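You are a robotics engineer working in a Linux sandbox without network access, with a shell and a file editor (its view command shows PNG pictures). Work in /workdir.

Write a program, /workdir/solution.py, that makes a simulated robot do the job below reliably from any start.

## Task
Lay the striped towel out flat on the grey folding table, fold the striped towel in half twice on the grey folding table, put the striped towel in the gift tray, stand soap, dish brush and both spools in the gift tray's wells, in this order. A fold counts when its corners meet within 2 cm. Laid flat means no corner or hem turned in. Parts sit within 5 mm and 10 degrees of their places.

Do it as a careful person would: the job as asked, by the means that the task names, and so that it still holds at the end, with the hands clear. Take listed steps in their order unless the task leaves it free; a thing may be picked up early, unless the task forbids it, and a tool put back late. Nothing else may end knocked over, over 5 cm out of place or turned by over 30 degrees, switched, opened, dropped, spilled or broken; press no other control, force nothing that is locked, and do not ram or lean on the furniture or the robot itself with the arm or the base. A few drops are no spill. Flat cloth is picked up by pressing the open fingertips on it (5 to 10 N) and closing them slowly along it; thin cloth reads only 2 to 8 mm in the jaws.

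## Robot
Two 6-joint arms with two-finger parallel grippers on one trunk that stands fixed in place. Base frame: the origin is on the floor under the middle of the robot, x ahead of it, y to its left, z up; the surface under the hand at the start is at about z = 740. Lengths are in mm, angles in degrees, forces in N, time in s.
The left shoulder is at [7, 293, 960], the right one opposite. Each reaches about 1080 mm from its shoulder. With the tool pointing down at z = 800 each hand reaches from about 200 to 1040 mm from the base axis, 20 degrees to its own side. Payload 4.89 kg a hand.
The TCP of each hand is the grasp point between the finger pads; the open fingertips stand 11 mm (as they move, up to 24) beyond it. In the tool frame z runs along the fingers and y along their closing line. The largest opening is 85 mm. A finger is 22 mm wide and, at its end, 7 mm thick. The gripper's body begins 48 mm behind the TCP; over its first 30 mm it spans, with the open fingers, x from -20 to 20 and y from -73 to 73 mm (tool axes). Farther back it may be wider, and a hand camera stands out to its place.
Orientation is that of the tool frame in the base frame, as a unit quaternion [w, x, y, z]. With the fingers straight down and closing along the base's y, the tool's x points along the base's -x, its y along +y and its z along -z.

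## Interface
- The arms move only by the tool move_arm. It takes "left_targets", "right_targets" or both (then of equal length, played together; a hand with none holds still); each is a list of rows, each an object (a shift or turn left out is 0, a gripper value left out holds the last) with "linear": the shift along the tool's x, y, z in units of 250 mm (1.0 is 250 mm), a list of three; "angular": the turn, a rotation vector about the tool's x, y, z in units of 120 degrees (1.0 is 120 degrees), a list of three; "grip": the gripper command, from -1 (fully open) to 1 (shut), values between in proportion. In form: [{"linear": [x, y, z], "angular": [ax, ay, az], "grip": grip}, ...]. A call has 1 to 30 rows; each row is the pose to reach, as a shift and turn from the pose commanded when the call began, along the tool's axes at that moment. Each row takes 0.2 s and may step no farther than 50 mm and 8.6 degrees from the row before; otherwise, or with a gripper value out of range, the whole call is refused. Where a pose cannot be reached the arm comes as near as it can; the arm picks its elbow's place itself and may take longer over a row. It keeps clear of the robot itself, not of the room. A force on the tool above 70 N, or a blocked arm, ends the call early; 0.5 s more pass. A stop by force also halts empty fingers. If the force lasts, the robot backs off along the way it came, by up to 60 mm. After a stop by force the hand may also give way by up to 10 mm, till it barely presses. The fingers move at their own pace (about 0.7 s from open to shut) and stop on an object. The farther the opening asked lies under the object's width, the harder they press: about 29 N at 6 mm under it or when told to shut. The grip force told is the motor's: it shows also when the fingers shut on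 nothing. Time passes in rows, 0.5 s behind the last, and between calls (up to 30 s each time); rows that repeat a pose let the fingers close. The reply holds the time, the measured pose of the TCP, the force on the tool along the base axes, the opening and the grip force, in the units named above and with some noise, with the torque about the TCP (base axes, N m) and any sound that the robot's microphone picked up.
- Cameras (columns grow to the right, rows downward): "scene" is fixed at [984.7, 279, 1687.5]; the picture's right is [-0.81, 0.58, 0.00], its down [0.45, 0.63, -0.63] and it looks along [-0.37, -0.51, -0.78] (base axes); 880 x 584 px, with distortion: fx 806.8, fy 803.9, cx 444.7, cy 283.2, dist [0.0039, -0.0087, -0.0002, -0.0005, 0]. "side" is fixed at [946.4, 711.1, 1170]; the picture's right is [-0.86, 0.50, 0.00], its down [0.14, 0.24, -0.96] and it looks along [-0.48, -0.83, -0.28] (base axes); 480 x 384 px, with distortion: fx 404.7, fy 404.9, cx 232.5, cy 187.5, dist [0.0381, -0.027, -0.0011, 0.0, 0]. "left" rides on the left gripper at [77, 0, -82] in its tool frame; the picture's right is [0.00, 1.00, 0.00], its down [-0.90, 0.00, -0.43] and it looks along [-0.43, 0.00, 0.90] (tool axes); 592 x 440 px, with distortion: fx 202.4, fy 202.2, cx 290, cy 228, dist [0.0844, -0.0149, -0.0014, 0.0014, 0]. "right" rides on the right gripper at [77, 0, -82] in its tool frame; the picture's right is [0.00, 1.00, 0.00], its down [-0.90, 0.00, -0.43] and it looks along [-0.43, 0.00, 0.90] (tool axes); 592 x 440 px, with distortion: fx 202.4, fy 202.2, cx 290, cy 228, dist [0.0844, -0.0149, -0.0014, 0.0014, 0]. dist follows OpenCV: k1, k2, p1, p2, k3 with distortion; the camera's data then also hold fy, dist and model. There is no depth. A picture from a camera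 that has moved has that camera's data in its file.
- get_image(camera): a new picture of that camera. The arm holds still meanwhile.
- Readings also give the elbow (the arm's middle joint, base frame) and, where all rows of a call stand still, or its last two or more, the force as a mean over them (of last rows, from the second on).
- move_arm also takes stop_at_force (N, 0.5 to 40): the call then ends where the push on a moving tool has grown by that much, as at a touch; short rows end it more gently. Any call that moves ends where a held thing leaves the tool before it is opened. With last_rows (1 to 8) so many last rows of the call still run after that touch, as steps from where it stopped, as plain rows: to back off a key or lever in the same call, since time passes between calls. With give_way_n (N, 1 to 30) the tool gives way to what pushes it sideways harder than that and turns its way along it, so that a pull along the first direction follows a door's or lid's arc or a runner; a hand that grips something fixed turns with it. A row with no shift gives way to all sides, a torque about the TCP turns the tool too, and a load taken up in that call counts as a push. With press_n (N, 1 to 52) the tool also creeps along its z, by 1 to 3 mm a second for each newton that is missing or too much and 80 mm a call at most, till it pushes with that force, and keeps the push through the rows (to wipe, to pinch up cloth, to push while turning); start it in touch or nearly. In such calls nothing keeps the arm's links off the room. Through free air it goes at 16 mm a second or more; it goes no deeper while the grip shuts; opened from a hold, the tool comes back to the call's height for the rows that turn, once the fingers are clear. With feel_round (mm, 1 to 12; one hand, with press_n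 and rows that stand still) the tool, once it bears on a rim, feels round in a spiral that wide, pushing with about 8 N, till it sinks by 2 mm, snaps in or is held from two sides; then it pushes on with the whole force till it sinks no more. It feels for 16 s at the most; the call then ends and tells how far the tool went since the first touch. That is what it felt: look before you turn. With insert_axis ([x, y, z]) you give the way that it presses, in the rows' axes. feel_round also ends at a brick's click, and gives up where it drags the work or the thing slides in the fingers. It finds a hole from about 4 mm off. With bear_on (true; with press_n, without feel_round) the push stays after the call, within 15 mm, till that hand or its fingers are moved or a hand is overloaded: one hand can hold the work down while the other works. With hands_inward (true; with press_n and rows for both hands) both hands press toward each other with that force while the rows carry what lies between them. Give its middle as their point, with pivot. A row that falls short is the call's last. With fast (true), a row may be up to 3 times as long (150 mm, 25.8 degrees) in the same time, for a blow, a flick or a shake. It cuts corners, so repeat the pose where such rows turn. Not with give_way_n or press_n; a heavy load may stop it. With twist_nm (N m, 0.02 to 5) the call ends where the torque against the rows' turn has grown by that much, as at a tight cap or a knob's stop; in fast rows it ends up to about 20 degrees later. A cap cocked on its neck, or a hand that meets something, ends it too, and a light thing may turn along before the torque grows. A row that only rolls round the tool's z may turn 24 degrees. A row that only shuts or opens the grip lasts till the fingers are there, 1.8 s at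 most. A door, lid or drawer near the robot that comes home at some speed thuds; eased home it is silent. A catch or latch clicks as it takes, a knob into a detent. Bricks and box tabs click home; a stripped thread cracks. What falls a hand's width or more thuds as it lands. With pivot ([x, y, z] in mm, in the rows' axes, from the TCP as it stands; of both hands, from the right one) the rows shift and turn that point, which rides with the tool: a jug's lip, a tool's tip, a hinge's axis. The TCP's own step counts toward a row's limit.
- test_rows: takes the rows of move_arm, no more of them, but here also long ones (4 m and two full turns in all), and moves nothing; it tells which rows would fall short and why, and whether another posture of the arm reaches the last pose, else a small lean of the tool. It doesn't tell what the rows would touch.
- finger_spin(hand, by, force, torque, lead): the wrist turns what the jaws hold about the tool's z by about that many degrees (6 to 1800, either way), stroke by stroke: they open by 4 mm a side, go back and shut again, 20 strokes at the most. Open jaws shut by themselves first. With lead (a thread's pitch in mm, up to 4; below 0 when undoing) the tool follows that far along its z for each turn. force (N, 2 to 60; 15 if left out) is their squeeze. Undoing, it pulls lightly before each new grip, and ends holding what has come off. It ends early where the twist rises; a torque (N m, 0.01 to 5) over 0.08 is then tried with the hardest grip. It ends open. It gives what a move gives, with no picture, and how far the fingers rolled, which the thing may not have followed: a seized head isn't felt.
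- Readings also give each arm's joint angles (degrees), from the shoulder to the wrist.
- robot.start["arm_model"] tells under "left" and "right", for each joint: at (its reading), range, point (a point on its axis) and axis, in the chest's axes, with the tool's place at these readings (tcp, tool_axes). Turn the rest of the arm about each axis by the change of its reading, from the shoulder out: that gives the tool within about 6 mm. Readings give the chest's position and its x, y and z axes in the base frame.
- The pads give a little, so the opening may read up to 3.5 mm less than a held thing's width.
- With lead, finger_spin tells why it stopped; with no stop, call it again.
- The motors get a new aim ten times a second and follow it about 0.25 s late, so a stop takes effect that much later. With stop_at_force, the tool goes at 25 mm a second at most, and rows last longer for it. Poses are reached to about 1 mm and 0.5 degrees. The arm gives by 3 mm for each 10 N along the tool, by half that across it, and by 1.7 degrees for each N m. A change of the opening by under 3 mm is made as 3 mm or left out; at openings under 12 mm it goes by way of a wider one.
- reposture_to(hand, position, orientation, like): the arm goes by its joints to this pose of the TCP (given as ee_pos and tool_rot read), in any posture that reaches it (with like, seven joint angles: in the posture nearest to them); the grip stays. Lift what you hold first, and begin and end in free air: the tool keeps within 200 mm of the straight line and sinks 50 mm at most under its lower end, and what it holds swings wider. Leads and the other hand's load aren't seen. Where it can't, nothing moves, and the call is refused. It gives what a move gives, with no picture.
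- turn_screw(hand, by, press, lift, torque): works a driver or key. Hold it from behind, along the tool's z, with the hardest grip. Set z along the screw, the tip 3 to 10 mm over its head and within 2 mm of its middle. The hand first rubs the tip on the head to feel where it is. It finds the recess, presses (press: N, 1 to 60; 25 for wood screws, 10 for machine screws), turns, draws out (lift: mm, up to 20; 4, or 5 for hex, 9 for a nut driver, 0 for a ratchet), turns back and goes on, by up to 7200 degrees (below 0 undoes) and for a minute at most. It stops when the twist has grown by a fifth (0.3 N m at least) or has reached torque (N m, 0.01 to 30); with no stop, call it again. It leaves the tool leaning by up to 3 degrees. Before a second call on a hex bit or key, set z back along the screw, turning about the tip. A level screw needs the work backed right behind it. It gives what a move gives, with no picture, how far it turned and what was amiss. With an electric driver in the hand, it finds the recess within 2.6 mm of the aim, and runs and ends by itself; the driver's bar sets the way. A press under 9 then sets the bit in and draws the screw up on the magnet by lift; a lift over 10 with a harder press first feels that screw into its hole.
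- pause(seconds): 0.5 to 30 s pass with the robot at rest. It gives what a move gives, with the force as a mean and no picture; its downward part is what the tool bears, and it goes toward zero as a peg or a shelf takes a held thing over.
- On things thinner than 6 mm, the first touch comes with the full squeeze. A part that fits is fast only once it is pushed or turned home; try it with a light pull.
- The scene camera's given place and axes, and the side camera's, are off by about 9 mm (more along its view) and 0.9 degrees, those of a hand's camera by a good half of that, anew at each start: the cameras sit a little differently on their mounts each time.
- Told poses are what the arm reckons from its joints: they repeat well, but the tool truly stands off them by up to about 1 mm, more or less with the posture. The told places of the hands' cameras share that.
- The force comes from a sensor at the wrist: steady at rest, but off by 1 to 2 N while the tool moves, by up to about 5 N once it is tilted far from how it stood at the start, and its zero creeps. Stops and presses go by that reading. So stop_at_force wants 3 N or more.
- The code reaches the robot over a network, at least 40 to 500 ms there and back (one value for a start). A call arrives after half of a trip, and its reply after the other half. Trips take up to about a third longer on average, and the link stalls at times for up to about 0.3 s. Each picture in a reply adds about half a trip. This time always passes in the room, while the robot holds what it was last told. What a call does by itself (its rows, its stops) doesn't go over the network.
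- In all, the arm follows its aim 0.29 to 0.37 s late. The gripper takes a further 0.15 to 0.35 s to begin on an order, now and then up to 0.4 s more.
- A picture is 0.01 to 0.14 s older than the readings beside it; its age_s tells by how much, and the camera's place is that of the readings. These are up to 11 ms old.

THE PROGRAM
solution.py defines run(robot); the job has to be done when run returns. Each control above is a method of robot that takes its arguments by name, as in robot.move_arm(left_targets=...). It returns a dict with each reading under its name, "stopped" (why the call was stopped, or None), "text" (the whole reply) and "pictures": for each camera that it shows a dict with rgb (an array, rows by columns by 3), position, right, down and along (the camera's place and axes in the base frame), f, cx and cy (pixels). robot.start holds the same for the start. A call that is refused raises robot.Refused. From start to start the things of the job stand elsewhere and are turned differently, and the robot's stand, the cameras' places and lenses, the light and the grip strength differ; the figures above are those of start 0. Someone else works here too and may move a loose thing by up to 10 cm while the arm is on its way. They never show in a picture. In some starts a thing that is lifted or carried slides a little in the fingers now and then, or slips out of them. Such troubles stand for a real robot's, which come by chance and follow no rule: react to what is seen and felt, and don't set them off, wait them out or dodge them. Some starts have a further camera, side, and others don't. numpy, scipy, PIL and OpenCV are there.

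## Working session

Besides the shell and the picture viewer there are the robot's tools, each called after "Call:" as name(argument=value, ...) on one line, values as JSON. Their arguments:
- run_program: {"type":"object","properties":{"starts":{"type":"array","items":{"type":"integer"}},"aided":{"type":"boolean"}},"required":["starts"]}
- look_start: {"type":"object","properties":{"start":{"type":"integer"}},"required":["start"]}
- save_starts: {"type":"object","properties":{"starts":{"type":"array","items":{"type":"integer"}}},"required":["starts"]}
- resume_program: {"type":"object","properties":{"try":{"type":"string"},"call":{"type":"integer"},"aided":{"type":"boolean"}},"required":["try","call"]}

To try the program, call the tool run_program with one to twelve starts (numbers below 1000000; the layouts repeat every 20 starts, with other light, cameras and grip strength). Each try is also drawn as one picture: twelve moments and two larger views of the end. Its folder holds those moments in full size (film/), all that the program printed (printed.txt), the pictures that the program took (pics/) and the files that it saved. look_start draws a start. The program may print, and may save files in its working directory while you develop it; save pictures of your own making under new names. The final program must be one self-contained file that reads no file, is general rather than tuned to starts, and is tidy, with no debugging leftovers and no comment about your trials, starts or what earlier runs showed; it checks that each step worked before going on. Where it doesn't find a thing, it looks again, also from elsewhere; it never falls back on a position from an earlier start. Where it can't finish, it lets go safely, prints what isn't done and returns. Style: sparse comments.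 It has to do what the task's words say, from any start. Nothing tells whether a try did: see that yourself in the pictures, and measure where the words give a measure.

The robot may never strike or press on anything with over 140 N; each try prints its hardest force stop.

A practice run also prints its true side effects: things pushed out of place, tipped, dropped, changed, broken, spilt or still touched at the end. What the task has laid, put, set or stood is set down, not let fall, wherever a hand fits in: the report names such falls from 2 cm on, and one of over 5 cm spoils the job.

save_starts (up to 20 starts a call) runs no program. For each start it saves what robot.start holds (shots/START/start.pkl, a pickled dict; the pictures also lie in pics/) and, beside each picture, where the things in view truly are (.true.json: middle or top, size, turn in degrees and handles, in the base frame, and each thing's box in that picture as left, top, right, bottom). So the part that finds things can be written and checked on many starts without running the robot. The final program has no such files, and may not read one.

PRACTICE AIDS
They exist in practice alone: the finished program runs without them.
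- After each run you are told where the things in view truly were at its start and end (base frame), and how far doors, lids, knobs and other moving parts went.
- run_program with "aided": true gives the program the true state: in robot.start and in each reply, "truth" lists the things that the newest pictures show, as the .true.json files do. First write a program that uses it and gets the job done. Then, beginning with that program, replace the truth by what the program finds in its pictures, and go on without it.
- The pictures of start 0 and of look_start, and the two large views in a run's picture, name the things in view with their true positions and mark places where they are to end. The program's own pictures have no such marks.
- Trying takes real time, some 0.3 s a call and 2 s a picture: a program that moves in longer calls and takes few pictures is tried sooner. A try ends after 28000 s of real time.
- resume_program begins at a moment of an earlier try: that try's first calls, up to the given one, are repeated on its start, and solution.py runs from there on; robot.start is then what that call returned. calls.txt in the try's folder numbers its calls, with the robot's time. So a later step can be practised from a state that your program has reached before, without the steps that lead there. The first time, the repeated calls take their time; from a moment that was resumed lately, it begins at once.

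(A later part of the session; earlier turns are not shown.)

View /tmp/a.png

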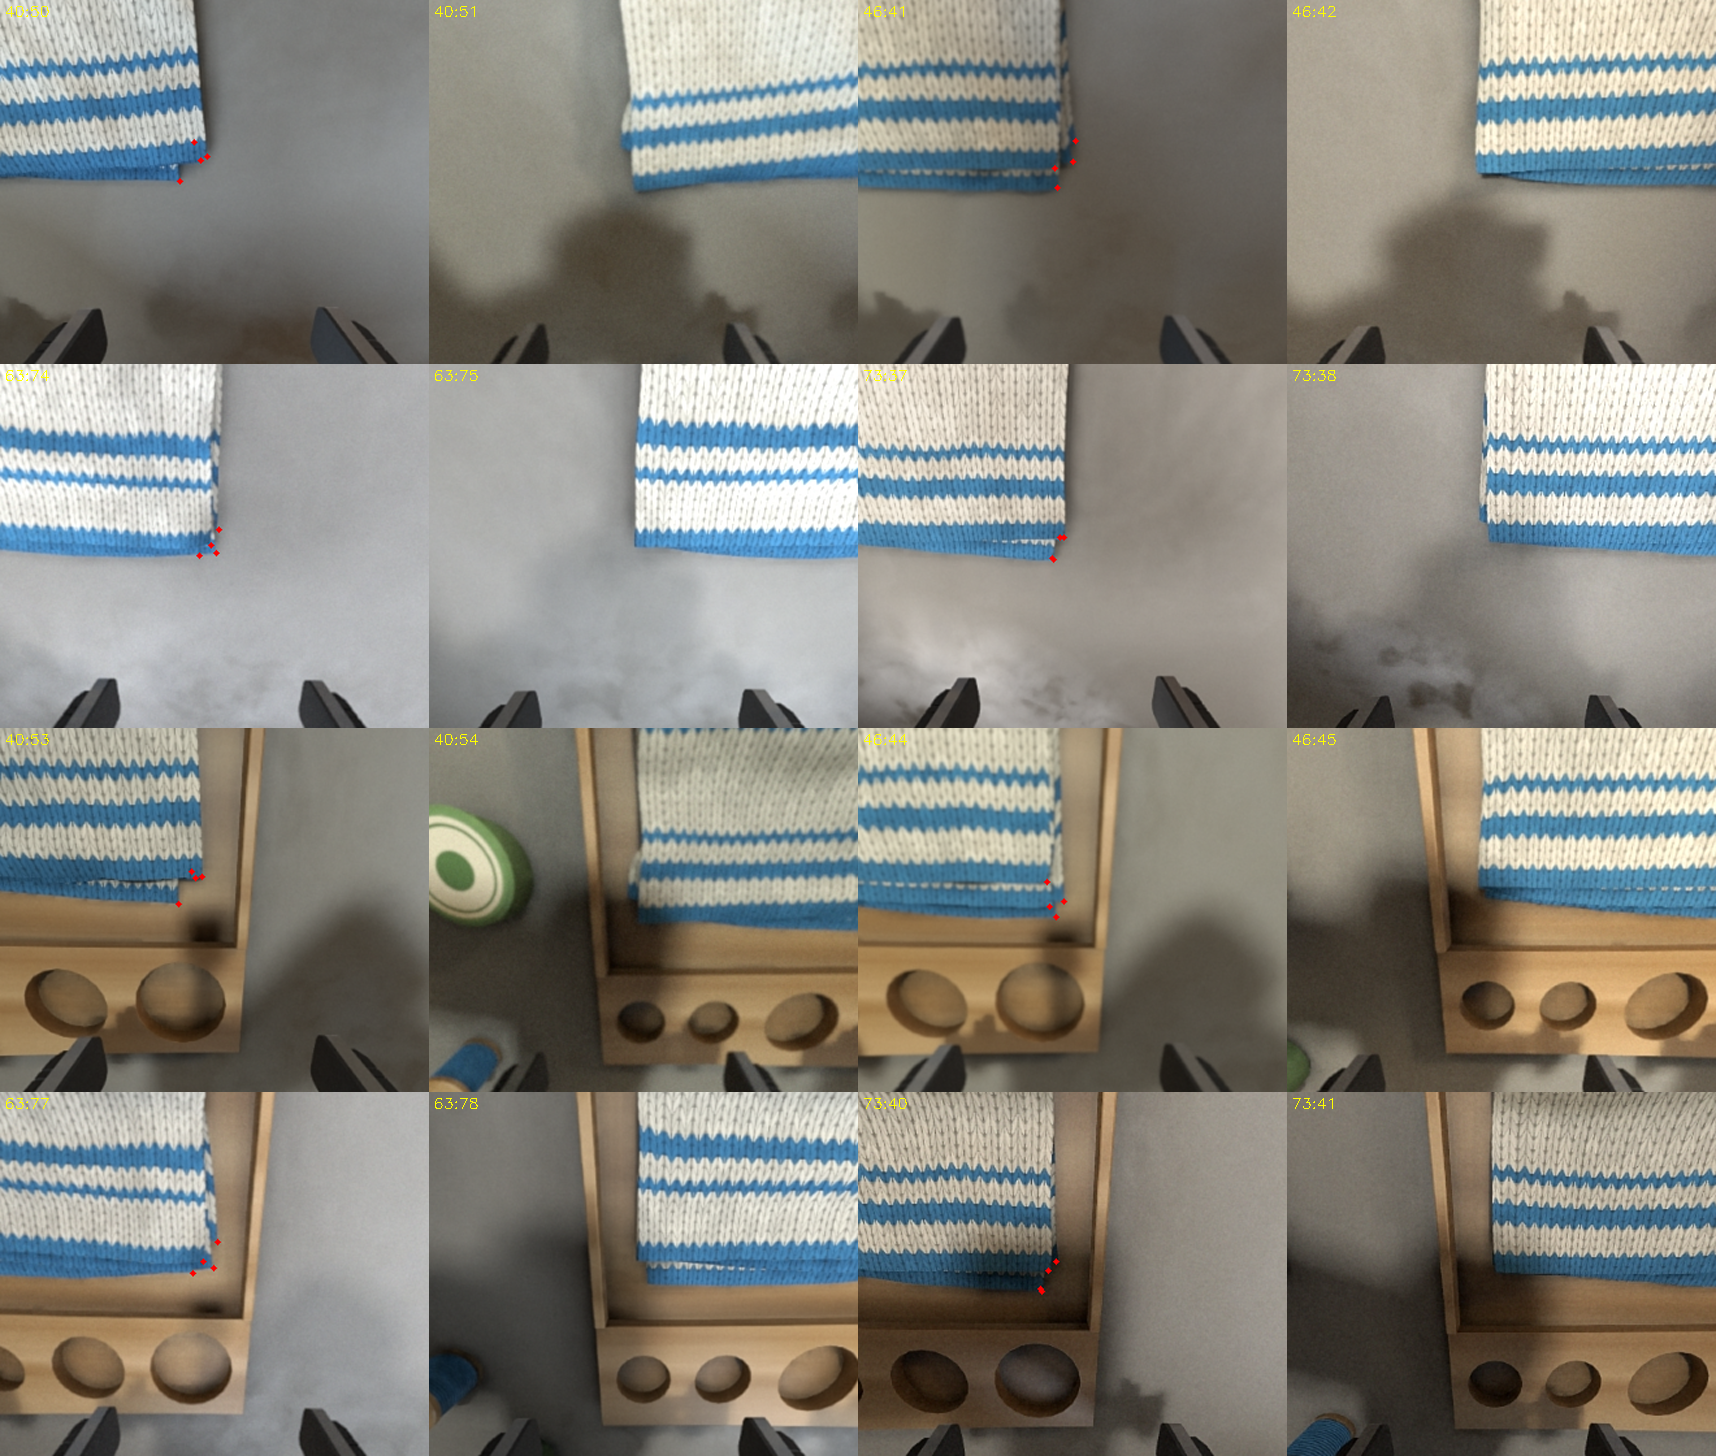

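```bash
cd /workdir; ls; ls src dev; wc -l src/*; cat src/10_base.py src/20_rig.py
```

```text
__pycache__
dev
pics
runs
shots
solution.py
src
src_bak_042
start0
view
dev:
build.sh
cal015.pkl
cal016.pkl
close019.pkl
core0.py
debug.py
dry.py
e1.py
e10.py
e11.py
e12.py
e13.py
e14.py
e2.py
e3.py
e4.py
e5.py
e6.py
e7.py
e8.py
e9.py
f1.py
f2.py
f3.py
fake.py
fl.py
folds.py
kin.py
lays.py
lib.py
lint.py
lv.py
mont.py
notes.py
p1.py
p2.py
p3.py
p4.py
p5.py
p6.py
pz.py
stack.py
t1.py
t10.py
t11.py
t12.py
t13.py
t14.py
t15.py
t15b.py
t16.py
t17.py
t18.py
t19.py
t2.py
t20.py
t21.py
t3.py
t4.py
t5.py
t6.py
t7.py
t8.py
t9.py
tl.sh
tt.py
var
vis0.py

src:
10_base.py
20_rig.py
30_camera.py
40_tray.py
50_towel.py
55_parts.py
60_job.py
70_wells.py
   58 src/10_base.py
  216 src/20_rig.py
   83 src/30_camera.py
   78 src/40_tray.py
  209 src/50_towel.py
  124 src/55_parts.py
  438 src/60_job.py
  158 src/70_wells.py
 1364 total
"""Flatten and fold the striped towel, lay it in the gift tray and stand the four parts in the wells."""
from functools import cached_property
from itertools import combinations, permutations, product

import cv2
import numpy as np
from scipy import ndimage
from scipy.optimize import least_squares
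from scipy.spatial.transform import Rotation

HANDS = ("left", "right")
SIDE = {"left": 1, "right": -1}
X, Y, Z = np.eye(3)
TABLE = 740.0


class Trouble(Exception):
    pass


def vec(*values):
    return np.array(values, float)


def unit(v):
    return np.asarray(v, float) / (np.linalg.norm(v) + 1e-12)


def length(v):
    return float(np.linalg.norm(v))


def at_height(p, z):
    return vec(p[0], p[1], z)


def heading(deg):
    return vec(np.cos(np.radians(deg)), np.sin(np.radians(deg)))


def bearing(v):
    return float(np.degrees(np.arctan2(v[1], v[0])))


def wrap(deg):
    return (deg + 180) % 360 - 180


def turn(axis, deg):
    x, y, z = unit(axis)
    K = np.array([[0, -z, y], [z, 0, -x], [-y, x, 0]])
    return np.eye(3) + np.sin(np.radians(deg)) * K + (1 - np.cos(np.radians(deg))) * K @ K


def down(yaw=0.0):
    return turn(Z, yaw) @ np.diag([-1.0, 1.0, -1.0])


def pose(p, yaw=0.0, lean=(0, 0), opening=np.nan):
    """TCP, yaw, the way and angle by which the wrist leans off the vertical, and the opening (nan keeps it)."""
    return vec(*p, yaw, lean[0], lean[1], opening)


def moved(base, by=(0, 0, 0), opening=np.nan):
    return vec(*(base[:3] + by), *base[3:6], opening)


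def axes_of(p):
    return turn((-p[5], p[4], 0), np.hypot(p[4], p[5])) @ down(p[3])


def tip_reach(opening):
    """How far the fingertips stand beyond the TCP."""
    return np.sqrt(57 ** 2 - (opening / 2 - 5) ** 2) - 32.3


class Arm:
    JOINTS = [0, 1, 3, 4, 5, 6]

    def __init__(self, start, hand):
        model, chest, axes = start["arm_model"][hand], np.array(start["chest position"]), np.array(start["chest axes"])
        self.zero = np.array(model["at"])[self.JOINTS]
        self.range = np.array(model["range"])[self.JOINTS]
        self.point = chest + np.array(model["point"])[self.JOINTS] @ axes
        self.axis = np.array([unit(a) for a in np.array(model["axis"])[self.JOINTS] @ axes])
        self.tcp = chest + np.array(model["tcp"]) @ axes
        self.tool = (np.array(model["tool_axes"]) @ axes).T

    def forward(self, q):
        R, t, points, axes = np.eye(3), np.zeros(3), [], []
        for p, a, angle in zip(self.point, self.axis, q - self.zero):
            points.append(R @ p + t)
            axes.append(R @ a)
            S = turn(a, angle)
            R, t = R @ S, R @ (p - S @ p) + t
        return R @ self.tcp + t, R @ self.tool, np.array(points), np.array(axes)

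    def solve(self, target, q):
        R = axes_of(target)
        for _ in range(25):
            tcp, tool, points, axes = self.forward(q)
            error = np.r_[target[:3] - tcp, 200 * Rotation.from_matrix(R @ tool.T).as_rotvec()]
            if length(error) < 1:
                inside = np.all((q > self.range[:, 0] + 3) & (q < self.range[:, 1] - 3))
                return q if inside and q[2] > 17 and abs(np.sin(np.radians(q[4]))) > 0.25 else None
            J = np.r_[np.cross(axes, tcp - points).T, 200 * axes.T]
            step = np.degrees(np.linalg.solve(J.T @ J + 20 * np.eye(6), J.T @ error))
            q = q + step * min(1, 23 / np.abs(step).max())

    def spheres(self, q, opening):
        """Spheres (x, y, z, radius) round the arm and hand; the last eight are the fingertips."""
        tcp, tool, (_, shoulder, elbow, wrist1, wrist2, _), _ = self.forward(q)
        out, head, tip = unit(wrist1 - wrist2), tcp - 242 * tool[:, 2], tip_reach(opening)
        links = [(shoulder, elbow - 131 * out, 62), (elbow - 131 * out, elbow + 15 * out, 62), (elbow, wrist1, 48),
                 (wrist1 + 15 * out, wrist2, 46), (wrist2 - 20 * unit(head - wrist2), head, 46)]
        hand = [((0, 0, -265), (0, 0, -100), 44), ((40, 0, -105), (80, 0, -90), 27), ((-45, 0, -105), (-45, 0, -65), 27)]
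        hand += [((0, s * 35, -70), (0, s * (opening / 2 + 14), -35), 19) for s in (-1, 1)]
        hand += [((0, s * (opening / 2 + 4), tip - 32), (0, s * (opening / 2 + 1), tip - 10), 11) for s in (-1, 1)]
        links += [(tcp + tool @ a, tcp + tool @ b, r) for a, b, r in hand]
        return np.vstack([np.c_[np.linspace(a, b, n), np.full(n, r)] for a, b, r in links
                          for n in [2 + int(length(b - a) / r / 0.7)]])


def gap(a, b):
    return (np.linalg.norm(a[:, None, :3] - b[None, :, :3], axis=2) - a[:, None, 3] - b[None, :, 3]).min()


def interpolate(start, legs, pace, angle):
    """Rows of poses along straight legs; each leg maps hands to poses."""
    rows, now = [], dict(start)
    for leg in legs:
        goal = {h: np.where(np.isnan(leg[h]), now[h], leg[h]) if h in leg else now[h] for h in HANDS}
        steps = max(max(length(d[:3]) / pace, length(d[3:6]) / angle) for d in (goal[h] - now[h] for h in HANDS))
        n = max(1, int(np.ceil(steps - 1e-3)))
        rows += [{h: np.r_[now[h][:6] + i / n * (goal[h] - now[h])[:6], goal[h][6]] for h in HANDS} for i in range(1, n + 1)]
        now = goal
    return rows


class Rig:
    """Moves the hands by absolute poses, plans clear ways and takes pictures."""

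    HOME = {"left": pose((400, 420, 1020)), "right": pose((400, -330, 1020))}

    def __init__(self, robot):
        self.robot, self.state = robot, robot.start
        self.arms = {h: Arm(robot.start, h) for h in HANDS}
        self.mounts = {h: np.zeros(6) for h in HANDS}
        self.aim, self.sunk = {}, {h: 0.0 for h in HANDS}
        for h in HANDS:
            self.aim[h] = pose((0, 0, 0), opening=self.width(h) if self.width(h) > 12 else 0)
            self.sync(h)
        self.back = np.inf
        self.wall = min((s[:, 1] - s[:, 3]).min() for s in [self.arms["right"].spheres(self.joints("right"), 85)]) - 20

    def at(self, hand):
        return np.array(self.state[hand + "_ee_pos"], float)

    def axes(self, hand):
        return Rotation.from_quat(np.roll(self.state[hand + "_tool_rot"], -1)).as_matrix()

    def width(self, hand):
        return self.state[hand + "_gripper_width"]

    def force(self, hand):
        return np.array(self.state[hand + "_force"], float)

    def joints(self, hand):
        return np.array(self.state[hand + "_joint angles"], float)[Arm.JOINTS]

    def commanded(self, hand):
        return self.at(hand) + self.sunk[hand] * self.axes(hand)[:, 2]

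    def sync(self, hand):
        R, old = self.axes(hand), self.aim[hand]
        lean = -unit(R[:2, 2]) * np.degrees(np.arccos(np.clip(-R[2, 2], -1, 1)))
        yaw = bearing((turn((lean[1], -lean[0], 0), length(lean)) @ R)[:, 1]) - 90
        self.aim[hand] = pose(self.commanded(hand), old[3] + wrap(yaw - old[3]), lean, old[6])

    def move(self, *legs, pace=45.0, hold=0, **options):
        """Runs the legs; returns why the robot stopped early, if it did."""
        hands = [h for h in HANDS if any(h in leg for leg in legs)]
        rows = interpolate(self.aim, legs, pace, 7.5)
        rows += rows[-1:] * hold
        for chunk in np.array_split(rows, -(-len(rows) // 30)):
            targets = {}
            for h in hands:
                p, R = self.commanded(h), self.axes(h)
                targets[h + "_targets"] = [
                    {"linear": (R.T @ (row[h][:3] - p) / 250).tolist(),
                     "angular": (np.degrees(Rotation.from_matrix(R.T @ axes_of(row[h])).as_rotvec()) / 120).tolist(),
                     "grip": float(np.clip(1 - row[h][6] / 42.5, -1, 1))} for row in chunk]
            self.state = self.robot.move_arm(**targets, **options)
            stopped = self.state["stopped"]
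            for h in hands:
                slack = 18 if self.sunk[h] else 8
                self.aim[h], self.sunk[h] = chunk[-1][h], 0.3 * options.get("press_n", 0)
                off = length(self.at(h) - self.aim[h][:3]) > slack or np.trace(self.axes(h).T @ axes_of(self.aim[h])) < 2.995
                if off or stopped or "press_n" in options:
                    self.sync(h)
                if off and not stopped and "press_n" not in options:
                    stopped = "fell short"
            if stopped:
                return stopped

    def must(self, *legs, **options):
        stopped = self.move(*legs, **options)
        if stopped:
            raise Trouble(f"a move ended early ({stopped})")

    def grip(self, **openings):
        self.move({h: moved(self.aim[h], opening=w) for h, w in openings.items()})

    def clearance(self, *legs, things=None, enough=-np.inf, skip=0):
        """The least room along the legs, leaving out the first `skip` of them; -inf if out of reach."""
        q, now, least = {h: self.joints(h) for h in HANDS}, self.aim, np.inf
        bodies = {h: self.arms[h].spheres(q[h], now[h][6]) for h in HANDS}
        for k, leg in enumerate(legs):
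            rows = interpolate(now, [leg], *((250, 50) if k < skip else (50, 16)))
            for row in rows:
                for h in leg:
                    q[h] = self.arms[h].solve(row[h], q[h])
                    if q[h] is None:
                        return -np.inf
                    if k >= skip or row is rows[-1]:
                        bodies[h] = self.arms[h].spheres(q[h], row[h][6])
                if k >= skip or (row is rows[-1] and k == skip - 1):
                    both = np.vstack([bodies[h] for h in leg])
                    least = min(least, gap(*bodies.values()), (both[:, 1] - both[:, 3]).min() - self.wall, self.back - (both[:, 0] + both[:, 3]).max(),
                                *((bodies[h][:-8, 2] - bodies[h][:-8, 3]).min() - TABLE + 8 for h in leg),
                                np.inf if things is None else gap(both, things) + 8)
                    if least < enough:
                        return least
            now = rows[-1]
        return least

    def travel(self, floor=TABLE + 130, **goals):
        """Takes hands to poses by a way that is clear, over the height `floor`; the other hand makes room if need be."""
        def raised(p):
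            return moved(p, Z * max(0, floor - p[2]))

        ends = {h: raised(p) for h, p in goals.items()}
        rise = {h: raised(self.aim[h]) for h in HANDS if self.aim[h][2] < floor - 5}
        for h in ends:
            ends[h][6] = goals[h][6]
        singles = [{h: p} for h, p in ends.items()]
        away = {h: self.HOME[h] for h in HANDS if h not in goals}
        routes = [[ends], singles, singles[::-1], [{**away, **ends}], [away, ends], [self.HOME, ends],
                  *([{h: self.HOME[h]}, self.HOME, *order] for h in HANDS for order in (singles, singles[::-1]))]
        sink = {h: p for h, p in goals.items() if p[2] < floor}
        for need in (25, 8, 0):
            for route in routes:
                legs = [leg for leg in (*route, sink) if leg]
                if self.clearance(*([rise] if rise else []), *legs, enough=need, skip=bool(rise)) >= need:
                    return self.must(*([rise] if rise else []), *legs)
        raise Trouble("no clear way for the hands")

    def view_pose(self, hand, target, distance, yaw=0.0, lean=(0, 0)):
        """A pose from which the target shows in the part of the picture that the fingers leave free."""
        R = axes_of(pose(target, yaw, lean))
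        return pose(target - R @ (distance * unit((-0.15, 0, 1)) + vec(77, 0, -82)), yaw, lean, 85)

    def look(self, hand):
        return View(self.robot.get_image(camera=hand)["pictures"][hand], hand, self.mounts, self.width(hand))

    def look_at(self, target, options):
        """A view of the target by the first of the options (hand, distance, yaw, lean) that has room."""
        for hand, *how in options:
            goal, other = self.view_pose(hand, target, *how), HANDS[hand == "left"]
            if self.clearance({hand: goal, other: self.HOME[other]}, skip=1) > 15:
                self.travel(**{hand: goal})
                return self.look(hand)
```

```bash
cd /workdir; cat src/60_job.py
```

```text
class Job:
    def __init__(self, robot):
        self.rig = Rig(robot)

    def survey_room(self):
        """Finds the tray, calibrates both hand cameras on it, and finds the wall and the table's near edge."""
        rig = self.rig
        views = [View(rig.state["pictures"][h], h, rig.mounts) for h in HANDS if h in rig.state.get("pictures", {})]
        sights = [Tray.sight(v) for v in views]
        for hand, x, y in (("right", 520, -300), ("left", 560, 0), ("right", 700, -300), ("left", 560, 300)):
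            if max((s[1] for s in sights), default=0) > 0.65:
                break
            rig.travel(**{hand: pose((x, y, 1060), opening=85)})
            views.append(rig.look(hand))
            sights.append(Tray.sight(views[-1]))
        self.tray, fit = max(sights, key=lambda s: s[1])
        if fit < 0.5:
            raise Trouble("the gift tray was not found")
        for attempt in range(3):
            middle = self.tray.world(vec(35, 0, Tray.PLATE))
            plans = [("right", 300, 0, (0, 0)), ("right", 230, 0, (-20, 10)), ("right", 250, 80, (0, 20)), ("right", 230, 140, (-15, 5)),
                     ("left", 300, 0, (0, 25)), ("left", 270, 80, (-10, 35)), ("left", 250, -70, (-15, 20))]
            for hand, distance, yaw, lean in plans:
                views.append(rig.look_at(middle, [(hand, distance + k, yaw, np.add(lean, (-k / 5, k / 3))) for k in (0, 25, 50)]))
            rig.travel(left=pose(at_height(middle[:2] + (60, 370), 1020), opening=85), right=pose(at_height(middle[:2] - (60, 0), 1060), opening=85))
            views = [v for v in views if v] + [rig.look(h) for h in HANDS]
            tray, fit = self.tray.refine(views, rig.mounts)
            if fit > 0.7:
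                self.tray = tray
                break
            self.tray, views = Tray.sight(views[-1])[0], []
            rig.mounts.update({h: np.zeros(6) for h in HANDS})
        else:
            raise Trouble("the cameras could not be checked against the tray")
        x, y = self.tray.place[:2]
        rig.wall = y - 128 - self.step_in(views, (x + 50, y - 140), -Y, 450, 150, 1)
        self.edge = x - 127 - self.step_in(views, (x - 135, y + 150), -X, 250, 250, -1)
        rig.back = self.edge + 690
        self.middle = vec(np.clip(560, self.edge + 200, self.edge + 330), y + 126 + LONG / 2 + 65)

    def find_tray(self, views):
        """Follows the tray, which may have been pushed."""
        tray, fit = self.tray.refine(views, reaches=(8, 5, 3, 2.5))
        self.note("tray %s %.2f" % (tray.place - self.tray.place, fit))
        if fit < 0.45:
            tray, fit = max((Tray.sight(v)[0].refine(views) for v in views), key=lambda f: f[1])
        if fit > 0.45:
            self.tray = tray

    @staticmethod
    def step_in(views, origin, way, far, wide, sign):
        """How far from the origin, along the way, a straight line crosses at which the table turns brighter (sign 1) or darker."""
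        points = at_height(origin, TABLE) + np.arange(0, far, 2)[:, None, None] * way + np.arange(-wide, wide, 4)[:, None] * np.cross(way, Z)
        rises = []
        for view in views:
            values, seen = view.sample(view.log.mean(2), points)
            rises.append(np.where(seen[6:] & seen[:-6], sign * (values[6:] - values[:-6]), np.nan))
        rises = np.ma.masked_invalid(np.hstack(rises))
        return 2 * np.argmax(np.ma.median(rises, axis=1).filled(0) * (rises.count(1) > 40)) + 6

    def off_table(self, points):
        return (points[..., 0] < self.edge - 10) | (points[..., 1] < self.tray.place[1] - 110)

    def see_towel(self, near=None, hands=HANDS):
        """Looks with the given hands, and again from elsewhere until all of the towel shows."""
        rig, views = self.rig, []
        centre, cloth = self.middle if near is None else near, None
        for shift in ((0, 0), (0, 0), (-130, 0), (130, 0), (0, 200), (0, -200)):
            for k in (1, 0.9, 0.8, 0.6, 0.4):
                x, y = k * (centre + shift) + (1 - k) * vec(500, 0)
                goals = {h: pose((x + 35, y + SIDE[h] * 120 * (len(hands) - 1), 1010), opening=85) for h in hands}
                if rig.clearance(goals, skip=1) > 10:
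                    rig.travel(**goals)
                    views += [rig.look(h) for h in hands]
                    break
            cloth = Cloth(views, self.middle - (0, 35), vec(380, 495), self.off_table)
            if cloth.whole or (len(hands) == 1 and cloth.area > 4000):
                break
            if cloth.area > 1000:
                centre = (cloth.points.min(0) + cloth.points.max(0)) / 2
        if cloth.area < 4000:
            raise Trouble("the striped towel was not found")
        cloth.views = views
        return cloth

    def pinch(self, grasps, force=8, thick=False, to=0):
        """Presses the open fingertips on the cloth and closes them; grasps map hands to (pose, slide while closing)."""
        rig = self.rig
        rig.must({h: pose(at_height(p, TABLE + tip_reach(p[6]) + (16 if thick else 7)), p[3], opening=p[6]) for h, (p, _) in grasps.items()}, pace=30)
        rig.move({h: moved(rig.aim[h]) for h in grasps}, hold=7 if thick else 3, press_n=force)
        rig.move(*({h: moved(rig.aim[h], at_height(np.multiply(t, slide), (tip_reach(w) - tip_reach(p[6])) / 2), w)
                    for h, (p, slide) in grasps.items() for w in [p[6] + t * (to - p[6])]} for t in (0.25, 0.5, 0.75, 1, 1)), press_n=force)
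        return all(rig.width(h) > 0.8 for h in grasps)

    def stroke(self, places, shifts, force=5):
        """Presses the shut fingertips on the cloth at two places and slides them by the shifts; a hand with none pins the cloth."""
        rig, options = self.rig, []
        for order, turned in product(((0, 1), (1, 0)), product((0, 60, -60), repeat=2)):
            start = {h: pose(at_height(places[i], TABLE + tip_reach(0) + 7), yaw, opening=0) for h, i, yaw in zip(HANDS, order, turned)}
            end = {h: moved(start[h], at_height(shifts[i], 0)) for h, i in zip(HANDS, order)}
            options.append((min(rig.clearance(start, end, skip=1, enough=0), 25) - sum(map(abs, turned)) / 30, order, start))
            if options[-1][0] > 20:
                break
        room, order, start = max(options, key=lambda o: o[0])
        if room < 0 or min(self.tray.distance(np.add(places, shifts))) < 20:
            return False
        rig.travel(TABLE + 70, **{h: moved(p, 30 * Z, 0) for h, p in start.items()})
        rig.must(start, pace=30)
        sliding = {h: at_height(shifts[i], 0) for h, i in zip(HANDS, order) if length(shifts[i])}
        for h in set(HANDS) - set(sliding):
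            rig.move({h: moved(rig.aim[h])}, hold=5, press_n=16, bear_on=True)
        rig.move({h: moved(rig.aim[h]) for h in sliding}, hold=3, press_n=force)
        rig.move({h: moved(rig.aim[h], shift) for h, shift in sliding.items()}, pace=8, hold=1, press_n=force)
        rig.move({h: moved(rig.aim[h], 45 * Z) for h in HANDS}, pace=25)
        return True

    def let_go(self, hands=HANDS):
        rig = self.rig
        rig.grip(**{h: max(50, rig.aim[h][6]) for h in hands})
        rig.move({h: moved(rig.aim[h], Z * max(0, TABLE + 130 - rig.aim[h][2])) for h in hands})

    def grasp_poses(self, xy, yaws, opening):
        if max(self.tray.distance(xy) - 8, self.tray.depth_in_bay(xy)) < opening / 2 + 14 or xy[0] < self.edge + 25:
            return []
        return [pose(at_height(xy, TABLE + 40), yaw, opening=opening) for yaw in sorted(yaws, key=abs) if abs(yaw) < 215]

    def hang_out(self, cloth, corners, skip):
        """Hangs the towel from a corner or tip and draws it out, so that the corner across from it trails."""
        rig = self.rig
        places = [(c.at(32, 15), c.along) for c in corners if c.score > 0.86] + [cloth.spot(t, 44) for t in (*cloth.tips(), cloth.points.mean(0))]
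        for k in range(0, 90, 15):
            x, start = max(520, self.edge + 135) - k, max(self.tray.place[1] + 165, -90) + k
            top = pose((x, start, 1250))
            if rig.clearance({"left": moved(top, 12 * Z), "right": rig.HOME["right"]}, skip=1) > 5:
                break
        options = []
        for xy, way in places:
            for grasp in self.grasp_poses(xy, bearing(way) + vec(-270, -90, 90, 270), 44) if xy is not None else ():
                if rig.clearance({"left": grasp, "right": rig.HOME["right"]}, {"left": top}, skip=1, enough=5) > 5:
                    options.append(grasp)
                    break
        if not options:
            raise Trouble("no part of the towel can be reached")
        grasp = options[skip % len(options)]
        rig.travel(left=moved(grasp, 60 * Z, 44), right=rig.HOME["right"])
        if not self.pinch({"left": (grasp, (0, 0))}, 9, thick=True):
            return False
        rise = moved(rig.aim["left"], 140 * Z)
        if rig.move({"left": rise}, {"left": top}, pace=40, hold=4):
            return False
        path = [{"left": pose((x, start + ahead, z))} for ahead, z in ((15, 1215), (150, 1150), (530, TABLE + 105))]
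        return not rig.move(*path, pace=36) and rig.width("left") > 0.8

    def take_trailing_tip(self):
        rig = self.rig
        held = rig.at("left")[:2]
        cloth, beyond = self.see_towel(held - (0, 350), ["right"]), held + (0, 150)
        tip = cloth.points[np.linalg.norm(cloth.points - beyond, axis=1).argmax()]
        corners = [c for c in cloth.corners() if c.score > 0.84 and length(c.xy - beyond) > length(tip - beyond) - 40]
        self.note("trailing", cloth, corners)
        xy, way = cloth.spot(corners[0].xy if corners else tip, 44, unit(held - tip))
        for grasp in self.grasp_poses(xy, [wrap(bearing(way) - 90)], 44) if xy is not None else ():
            if rig.clearance({"right": moved(grasp, 90 * Z, 44)}, {"right": grasp}, enough=5) > 5:
                rig.must({"right": moved(grasp, 90 * Z, 44)})
                return self.pinch({"right": (grasp, 22 * way)}, thick=True)

    def take_pair(self, cloth, ends):
        """Pinches a hem at both ends; gives the side, along x, on which the towel will hang from the hands."""
        rig, options = self.rig, []
        places = [(c.at(37, 10), c.along) if c.score else cloth.spot(c.at(25, 8), 40, c.along) for c in ends]
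        if any(xy is None for xy, _ in places):
            return 0
        for order in ((0, 1), (1, 0)):
            choices = []
            for h, i in zip(HANDS, order):
                xy, way = places[i]
                yaw = wrap(bearing(way) + 90 * SIDE[h])
                choices.append(self.grasp_poses(xy, [yaw, yaw - 360 * np.sign(yaw)], 40))
            for pair in product(*choices):
                grasps = dict(zip(HANDS, pair))
                span = length(pair[0][:2] - pair[1][:2]) - 45
                room = rig.clearance(grasps, {h: moved(p, 100 * Z) for h, p in grasps.items()}, self.holding(span, self.middle, 1040), skip=1, enough=5)
                if room > 5:
                    options.append((abs(pair[0][3]) + abs(pair[1][3]) - 3 * min(room, 30), order, grasps))
        if not options:
            return 0
        _, order, grasps = min(options, key=lambda o: o[0])
        rig.travel(**{h: moved(p, 60 * Z, 40) for h, p in grasps.items()})
        if not self.pinch({h: (grasps[h], 20 * places[i][1]) for h, i in zip(HANDS, order)}, thick=not ends[1].score):
            return 0
        yaw = grasps[HANDS[order.index(0)]][3]
        return np.sign(ends[0].inward @ heading(yaw))

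    @staticmethod
    def holding(span, xy, z, lean=0):
        return {h: pose((xy[0], xy[1] + SIDE[h] * span / 2, z), 0, (lean, 0)) for h in HANDS}

    def stretch_and_lay(self, side, across=False, over=False):
        """Draws the towel taut between the hands and drags it down so that it trails to the given side; gives the span."""
        rig = self.rig
        span = length(rig.at("left")[:2] - rig.at("right")[:2]) - 5
        x, y = self.middle + (0, 30 * across)
        if rig.move({h: moved(rig.aim[h], Z * max(0, TABLE + 125 - rig.aim[h][2])) for h in HANDS}, self.holding(span, (x, y), 1045), pace=36):
            return 0
        if "force" not in str(rig.move(self.holding(480, (x, y), 1045), pace=5, stop_at_force=3.5)) or min(map(rig.width, HANDS)) < 0.8:
            return 0
        span = rig.at("left")[1] - rig.at("right")[1] - 4
        self.note("span %.0f" % span)
        y = max(y, self.tray.place[1] + 126 + span / 2 + 95)
        end = x - side * (WIDE / 2 - 20)
        for run, lean in ((390, 0), (390, -12), (390, -24), (340, -24), (280, -24)):
            path = [self.holding(span, (max(end + side * run * k, 270), y), z, lean * k)
                    for k, z in ((1, 1015), (0.62, 955), (0.08, TABLE + 72), (0, TABLE + 62))]
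            if rig.clearance(*path, enough=0) > 0:
                break
        if rig.move(path[0], pace=30, hold=2) or rig.move(*path[1:], pace=30):
            return 0
        if over:
            rig.move(self.holding(span - 20, (end - side * 25, y), TABLE + 40), pace=12)
            return span
        # The last bit goes back and inward, which sweeps the hanging corners out from under the hem.
        if rig.move(self.holding(span - 50, (end + side * 12, y), TABLE + 29), pace=12):
            return 0
        rig.move({h: moved(rig.aim[h]) for h in HANDS}, hold=4, press_n=6)
        spread = ((0, 8, 12), (0, 16, 24), (0, 24, 36), (0, 30, 46), (8, 37, 46), (15, 44, 46), (22, 50, 46), (27, 53, 46))
        rig.move(*({h: moved(rig.aim[h], vec(-side * back, SIDE[h] * out, tip_reach(w) - tip_reach(0)), w) for h in HANDS}
                   for back, out, w in spread), press_n=6)
        return span

    def flatten(self):
        """Hangs the towel by a hem and lays it down again until it lies flat; gives its corners."""
        rig, hung, stalls, best, last, narrow = self.rig, 0, 0, 0, None, 0
        for attempt in range(40):
            cloth, under = self.see_towel(), False
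            ring = cloth.sheet()
            self.note("flatten %d %.2f" % (attempt, cloth.area / LONG / WIDE), cloth, cloth.corners())
            if ring is not None:
                ring, under = self.smooth(ring, 4 + attempt / 6)
                if ring is not None:
                    return ring
                cloth = self.see_towel()
            corners, under = cloth.corners(), under or narrow > 1
            stalls, best = (0, cloth.area) if cloth.area > 1.04 * best else (stalls + 1, best)
            good = [c for c in corners if c.score > 0.85]
            pairs = [(a.score + b.score + length(a.xy - b.xy) / LONG + 0.2 * (a.whole + b.whole), (a, b))
                     for a, b in combinations(good, 2) if a.hem == b.hem and 190 < length(a.xy - b.xy) < LONG + 20]
            for corner in good:
                end, run = cloth.hem_end(corner)
                if run > 290:
                    pairs.append((corner.score + 0.7 + run / LONG, (corner, end)))
            side = 0
            for _, ends in sorted(pairs, key=lambda p: 0.05 * (p[1][0].hem == last) - p[0]) if stalls < 2 + 4 * (best > 0.85 * LONG * WIDE) else ():
                side = self.take_pair(cloth, ends)
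                if side or rig.aim["left"][6] == 0:
                    self.note("pair %s %s side %d under %d" % (ends[0].xy, ends[1].xy, side, under))
                    last = ends[0].hem
                    break
            if side:
                # Cloth that is tucked under the towel comes free when the towel is turned over.
                span = self.stretch_and_lay(-side if under else side, over=under)
                narrow = narrow + 1 if span < 275 and best > 0.7 * LONG * WIDE and not under else 0
            elif rig.aim["left"][6] > 0:
                if self.hang_out(cloth, corners, hung // 2) and self.take_trailing_tip():
                    self.stretch_and_lay(1, across=True)
                hung, stalls, best, last, narrow = hung + 1, 0, 0, None, 0
            self.put_down()
        raise Trouble("the towel could not be laid flat")

    def close_ups(self, places, level=TABLE + 2):
        """The cloth round each of the places as seen from close above; None where no hand gets there."""
        rig, found = self.rig, [None] * len(places)
        for pair in np.argsort([p[0] for p in places]).reshape(-1, 2):
            hands = dict(zip(HANDS, sorted(pair, key=lambda i: -places[i][1])))
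            goals = {h: rig.view_pose(h, at_height(places[i], level), 165) for h, i in hands.items()}
            if rig.clearance(goals, skip=1) > 15:
                rig.travel(TABLE + 60, **goals)
                views = {i: rig.look(h) for h, i in hands.items()}
            else:
                views = {i: rig.look_at(at_height(places[i], level), [(k, 165, 0, (lean, 0)) for lean in (0, -20, 20) for k in (h, HANDS[h == "left"])])
                         for h, i in hands.items()}
            for i, view in views.items():
                found[i] = view and Cloth([view], places[i], 100, step=1, level=level)
        return found

    def smooth(self, sheet, slack):
        """Strokes the open towel flat and square; gives its corners or None, and whether a corner is caught under it."""
        full, ring = np.linalg.norm(sheet[:, None] - sheet, axis=2), sheet
        cuts, shortfalls = np.full(4, np.inf), np.full((4, 4), np.inf)
        for _ in range(10):
            cloths = self.close_ups(ring)
            seen = [cloth and next((c for c in cloth.corners() if c.score > 0.8 and length(c.xy - p) < 45 and c.inward @ (sheet.mean(0) - p) > 60), None)
                    for cloth, p in zip(cloths, sheet)]
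            whole = [i for i, c in enumerate(seen) if c and c.whole]
            if None in cloths or not whole:
                break
            sheet = sheet + np.median([seen[i].xy - sheet[i] for i in whole], axis=0)
            ring = np.array([c.xy if i in whole else p for i, (c, p) in enumerate(zip(seen, sheet))])
            short = full - np.linalg.norm(ring[:, None] - ring, axis=2)
            self.note("smooth %s whole %s" % (short[np.triu_indices(4, 1)].round(), whole))
            inner = ring + 12 * np.array([unit(sheet.mean(0) - p) for p in ring])
            if len(whole) < 4:
                gaps = {i: min(cloths[i].points - ring[i], key=length, default=vec(99, 0)) for i in set(range(4)) - set(whole)}
                i, cut = max(gaps.items(), key=lambda g: length(g[1]))
                self.note("flap %d %s" % (i, cut))
                if length(cut) > min(36, 0.75 * cuts[i] - 1):
                    return None, cuts[i] < np.inf
                cuts[i] = length(cut)
                way = unit(cut + (inner[i] - ring[i]) / 2)
                flap = (2 * length(cut) + 8) * way
                done = self.stroke([ring[i] + flap, ring[i] + 240 * unit(way + unit(inner[i] - ring[i]))], [-flap - 4 * way, vec(0, 0)], 4)
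            elif short.max() > slack:
                pair = np.unravel_index(short.argmax(), short.shape)
                if short.max() > 0.8 * shortfalls[pair]:
                    return None, short.max() > 12
                shortfalls[pair] = short.max()
                apart = (short.max() / 2 + 6) * unit(ring[pair[0]] - ring[pair[1]])
                done = self.stroke(inner[list(pair)], [apart, -apart])
            else:
                pack = Pack(self.see_towel())
                widths = [np.ptp(pack.extent(1, u)) - WIDE for u in np.linspace(pack.low[0] + 25, pack.high[0] - 25, 9)]
                lengths = [np.ptp(pack.extent(0, v, 32)) - LONG for v in np.linspace(pack.low[1] + 45, pack.high[1] - 45, 4)]
                self.note("edges %s %s" % (np.round(widths), np.round(lengths)))
                return ring if min(widths) > -10 and min(lengths) > -16 else None, False
            if not done:
                break
        return None, False

    def see_pack(self, near, level, keep_out=None):
        """The folded towel from straight above; it is sought if it does not lie near the place."""
        for attempt in range(3):
            view = self.rig.look_at(at_height(near, level), [(h, 290, 0, (lean, 0)) for lean in (0, -20) for h in HANDS[::-1]])
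            cloth = view and Cloth([view], near, 220, keep_out or self.off_table, 1, level)
            pack = Pack(cloth) if cloth and cloth.area > 4000 else None
            if keep_out or (pack and length(pack.middle - near) < 25):
                break
            points = (cloth if pack else self.see_towel()).points
            near = (points.min(0) + points.max(0)) / 2
        return pack

    @staticmethod
    def lay_path(hold, end, toward, hang, drag, lean, floor=TABLE):
        """Poses that lift a towel which hangs by `hang`, drag it down along `toward` and end at `end`."""
        middle, across = np.mean([p[:2] for p in hold.values()], axis=0), vec(-toward[1], toward[0])
        spin = wrap(4 * (bearing(toward) - next(iter(hold.values()))[3])) / 4
        path = [{h: pose(at_height(p, floor + hang + 60), p[3]) for h, p in hold.items()}]
        for back, height, tilt in ((hang + drag + 35, hang + 55, 0), (hang + drag - 55, hang + 10, 0.2), (30, 52, 0.9), (0, 35, 1)):
            path.append({h: pose(at_height(end - back * toward + (turn(Z, spin)[:2, :2] @ (p[:2] - middle) @ across) * across, floor + height),
                                 p[3] + spin, tilt * lean * toward) for h, p in hold.items()})
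        return path

    def fold(self, places, line, toward, centre, half, opening, force, to=0):
        """Pinches the middle line, lifts the towel so that its halves hang together, and lays it over."""
        rig, options, hang = self.rig, [], half - opening / 2 + 5
        for hands, shift, *turns in product(permutations(HANDS), (0, 40), (0, -180, 180), (0, -180, 180)):
            hold = {h: pose(at_height(p, TABLE + 40), wrap(2 * bearing(line)) / 2 + t, opening=opening) for h, p, t in zip(hands, places, turns)}
            path = self.lay_path(hold, centre + (half / 2 - 7 - shift) * toward, toward, hang, 55, 40)
            path.append({h: moved(p, -45 * axes_of(p)[:, 2]) for h, p in path[-1].items()})
            room = rig.clearance(hold, *path, skip=1, enough=3)
            options.append((min(room, 30) - (shift + sum(abs(p[3]) for p in hold.values())) / 20 if room > 3 else -np.inf, hold, path))
        room, hold, path = max(options, key=lambda o: o[0])
        if room > -np.inf and min(self.tray.distance(places)) > opening / 2 + 15:
            rig.travel(**{h: moved(p, 50 * Z, opening) for h, p in hold.items()})
            if to and self.two_stage:
                self.pinch({h: (p, (0, 0)) for h, p in hold.items()}, force, True, 14)
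                rig.move({h: moved(rig.aim[h], 3 * Z, 80) for h in HANDS})
            if self.pinch({h: (p, (0, 0)) for h, p in hold.items()}, force, to > 0, to):
                self.note("pinched")
                if not rig.move(*path[:2], pace=25, hold=3) and min(map(rig.width, HANDS)) > 0.8 and not rig.move(*path[2:-1], pace=22):
                    self.note("laid")
                    rig.grip(left=24, right=24)
                    rig.move(path[-1], pace=15)
        self.put_down()
        return np.mean([p[:2] for p in path[-2].values()], axis=0) - (half / 2 - 7) * toward

    def fold_long(self, ring):
        a, b = ring[:2].mean(0), ring[2:].mean(0)
        line = unit(b - a)
        return self.fold([a + 15 * line, b - 15 * line], line, -Y[:2], self.middle, LONG / 2, 38, 8)

    def fold_across(self, pack):
        places = [pack.at(u, pack.extent(1, u).mean() + self.bias) for u in (pack.high[0] - 22, pack.high[0] - 170)]
        self.note("line %s" % [pack.hem(u, 255)[0] - pack.extent(1, u).mean() for u in (pack.high[0] - 22, pack.high[0] - 170)])
        return self.fold(places, pack.along, -X[:2], vec(max(self.middle[0], 600), self.middle[1]), WIDE / 2 + 7, *self.second, 7)

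    def stow(self, pack, grip=63):
        """Takes the packet by its last crease, with one finger of each hand on it and one beside it, and lays it in the bay."""
        rig, opening, inward, toward = self.rig, grip + 10, pack.across, -self.tray.turn[:2, 0]
        crease = pack.hem((pack.low[0] + pack.high[0]) / 2, 112)[0] - 124
        hold = {h: pose(at_height(pack.at(u, crease + grip - opening / 2), TABLE + 40), bearing(inward) - 90 * SIDE[h], opening=opening)
                for h, u in (("left", pack.high[0] - 22), ("right", pack.low[0] + 24))}
        held = {h: moved(p, at_height(opening / 2 * inward, 0)) for h, p in hold.items()}
        for drag, lean in product((45, 25, 5), (0, 12, 24, 36)):
            path = self.lay_path(held, self.tray.bay() + (80 - grip) * toward, toward, 139 - grip, drag, 0, Tray.FLOOR)
            path = [{h: moved(p, rise * Z) + pose(0 * Z, 0, k * lean * toward, 0) for h, p in path[i].items()}
                    for i, rise, k in ((0, 30, 0), (1, 30, 1), (1, 14, 1), (2, 10, 0.8), (3, 0, 0.1), (4, 0, 0))]
            if rig.clearance(hold, *path, skip=1, enough=0) > 0 and rig.clearance({"left": moved(path[1]["left"], 15 * X)}, skip=1) > -np.inf:
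                break
        else:
            return
        self.note("stow drag %d lean %d" % (drag, lean))
        rig.travel(**{h: moved(p, 50 * Z, opening) for h, p in hold.items()})
        if self.pinch({h: (p, opening / 2 * inward) for h, p in hold.items()}, thick=True, to=self.stow_to):
            self.note("stow pinched")
            if not (rig.move(path[0], pace=25, hold=3) or rig.move(*path[1:3], pace=30, hold=3) or rig.move(*path[3:], pace=22)):
                rig.move({h: moved(rig.aim[h]) for h in HANDS}, hold=5, press_n=6)
                self.note("stow down")
                rig.move(*({h: moved(rig.aim[h], at_height(w / 2 * toward, tip_reach(w) - tip_reach(0)), w) for h in HANDS}
                           for w in np.linspace(16, grip - 4, 4)), press_n=6)
                rig.move({h: moved(rig.aim[h], 90 * Z) for h in HANDS})
        self.put_down()

    def put_down(self):
        """Lowers whatever cloth the hands still hold, opens them and lifts them clear."""
        rig = self.rig
        holding = [h for h in HANDS if rig.aim[h][6] < 12 and rig.width(h) > 0.8 and rig.aim[h][2] > TABLE + 70]
        if holding:
            rig.move({h: moved(rig.aim[h], (TABLE + 70 - rig.aim[h][2]) * Z) for h in holding}, pace=35)
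        self.let_go()

    def feel(self, hand, places, floor):
        """The heights at which the shut fingertips bear on the cloth at the places."""
        rig, heights = self.rig, []
        spots = [pose(at_height(p, floor + tip_reach(0) + 14), opening=0) for p in places]
        rig.travel(TABLE + 90, **{hand: moved(spots[0], 25 * Z, 0)})
        for spot in spots:
            rig.must({hand: moved(spot, 20 * Z)}, {hand: spot})
            rig.move({hand: spot}, hold=8, press_n=10)
            heights.append(rig.at(hand)[2] - tip_reach(0) - floor)
            rig.move({hand: moved(spot, 20 * Z)})
        return np.array(heights)

    def see_bay(self):
        return self.see_pack(self.tray.bay(), TABLE + 15, lambda points: self.tray.depth_in_bay(points) < -25)

    def note(self, *a, **k):
        pass
```

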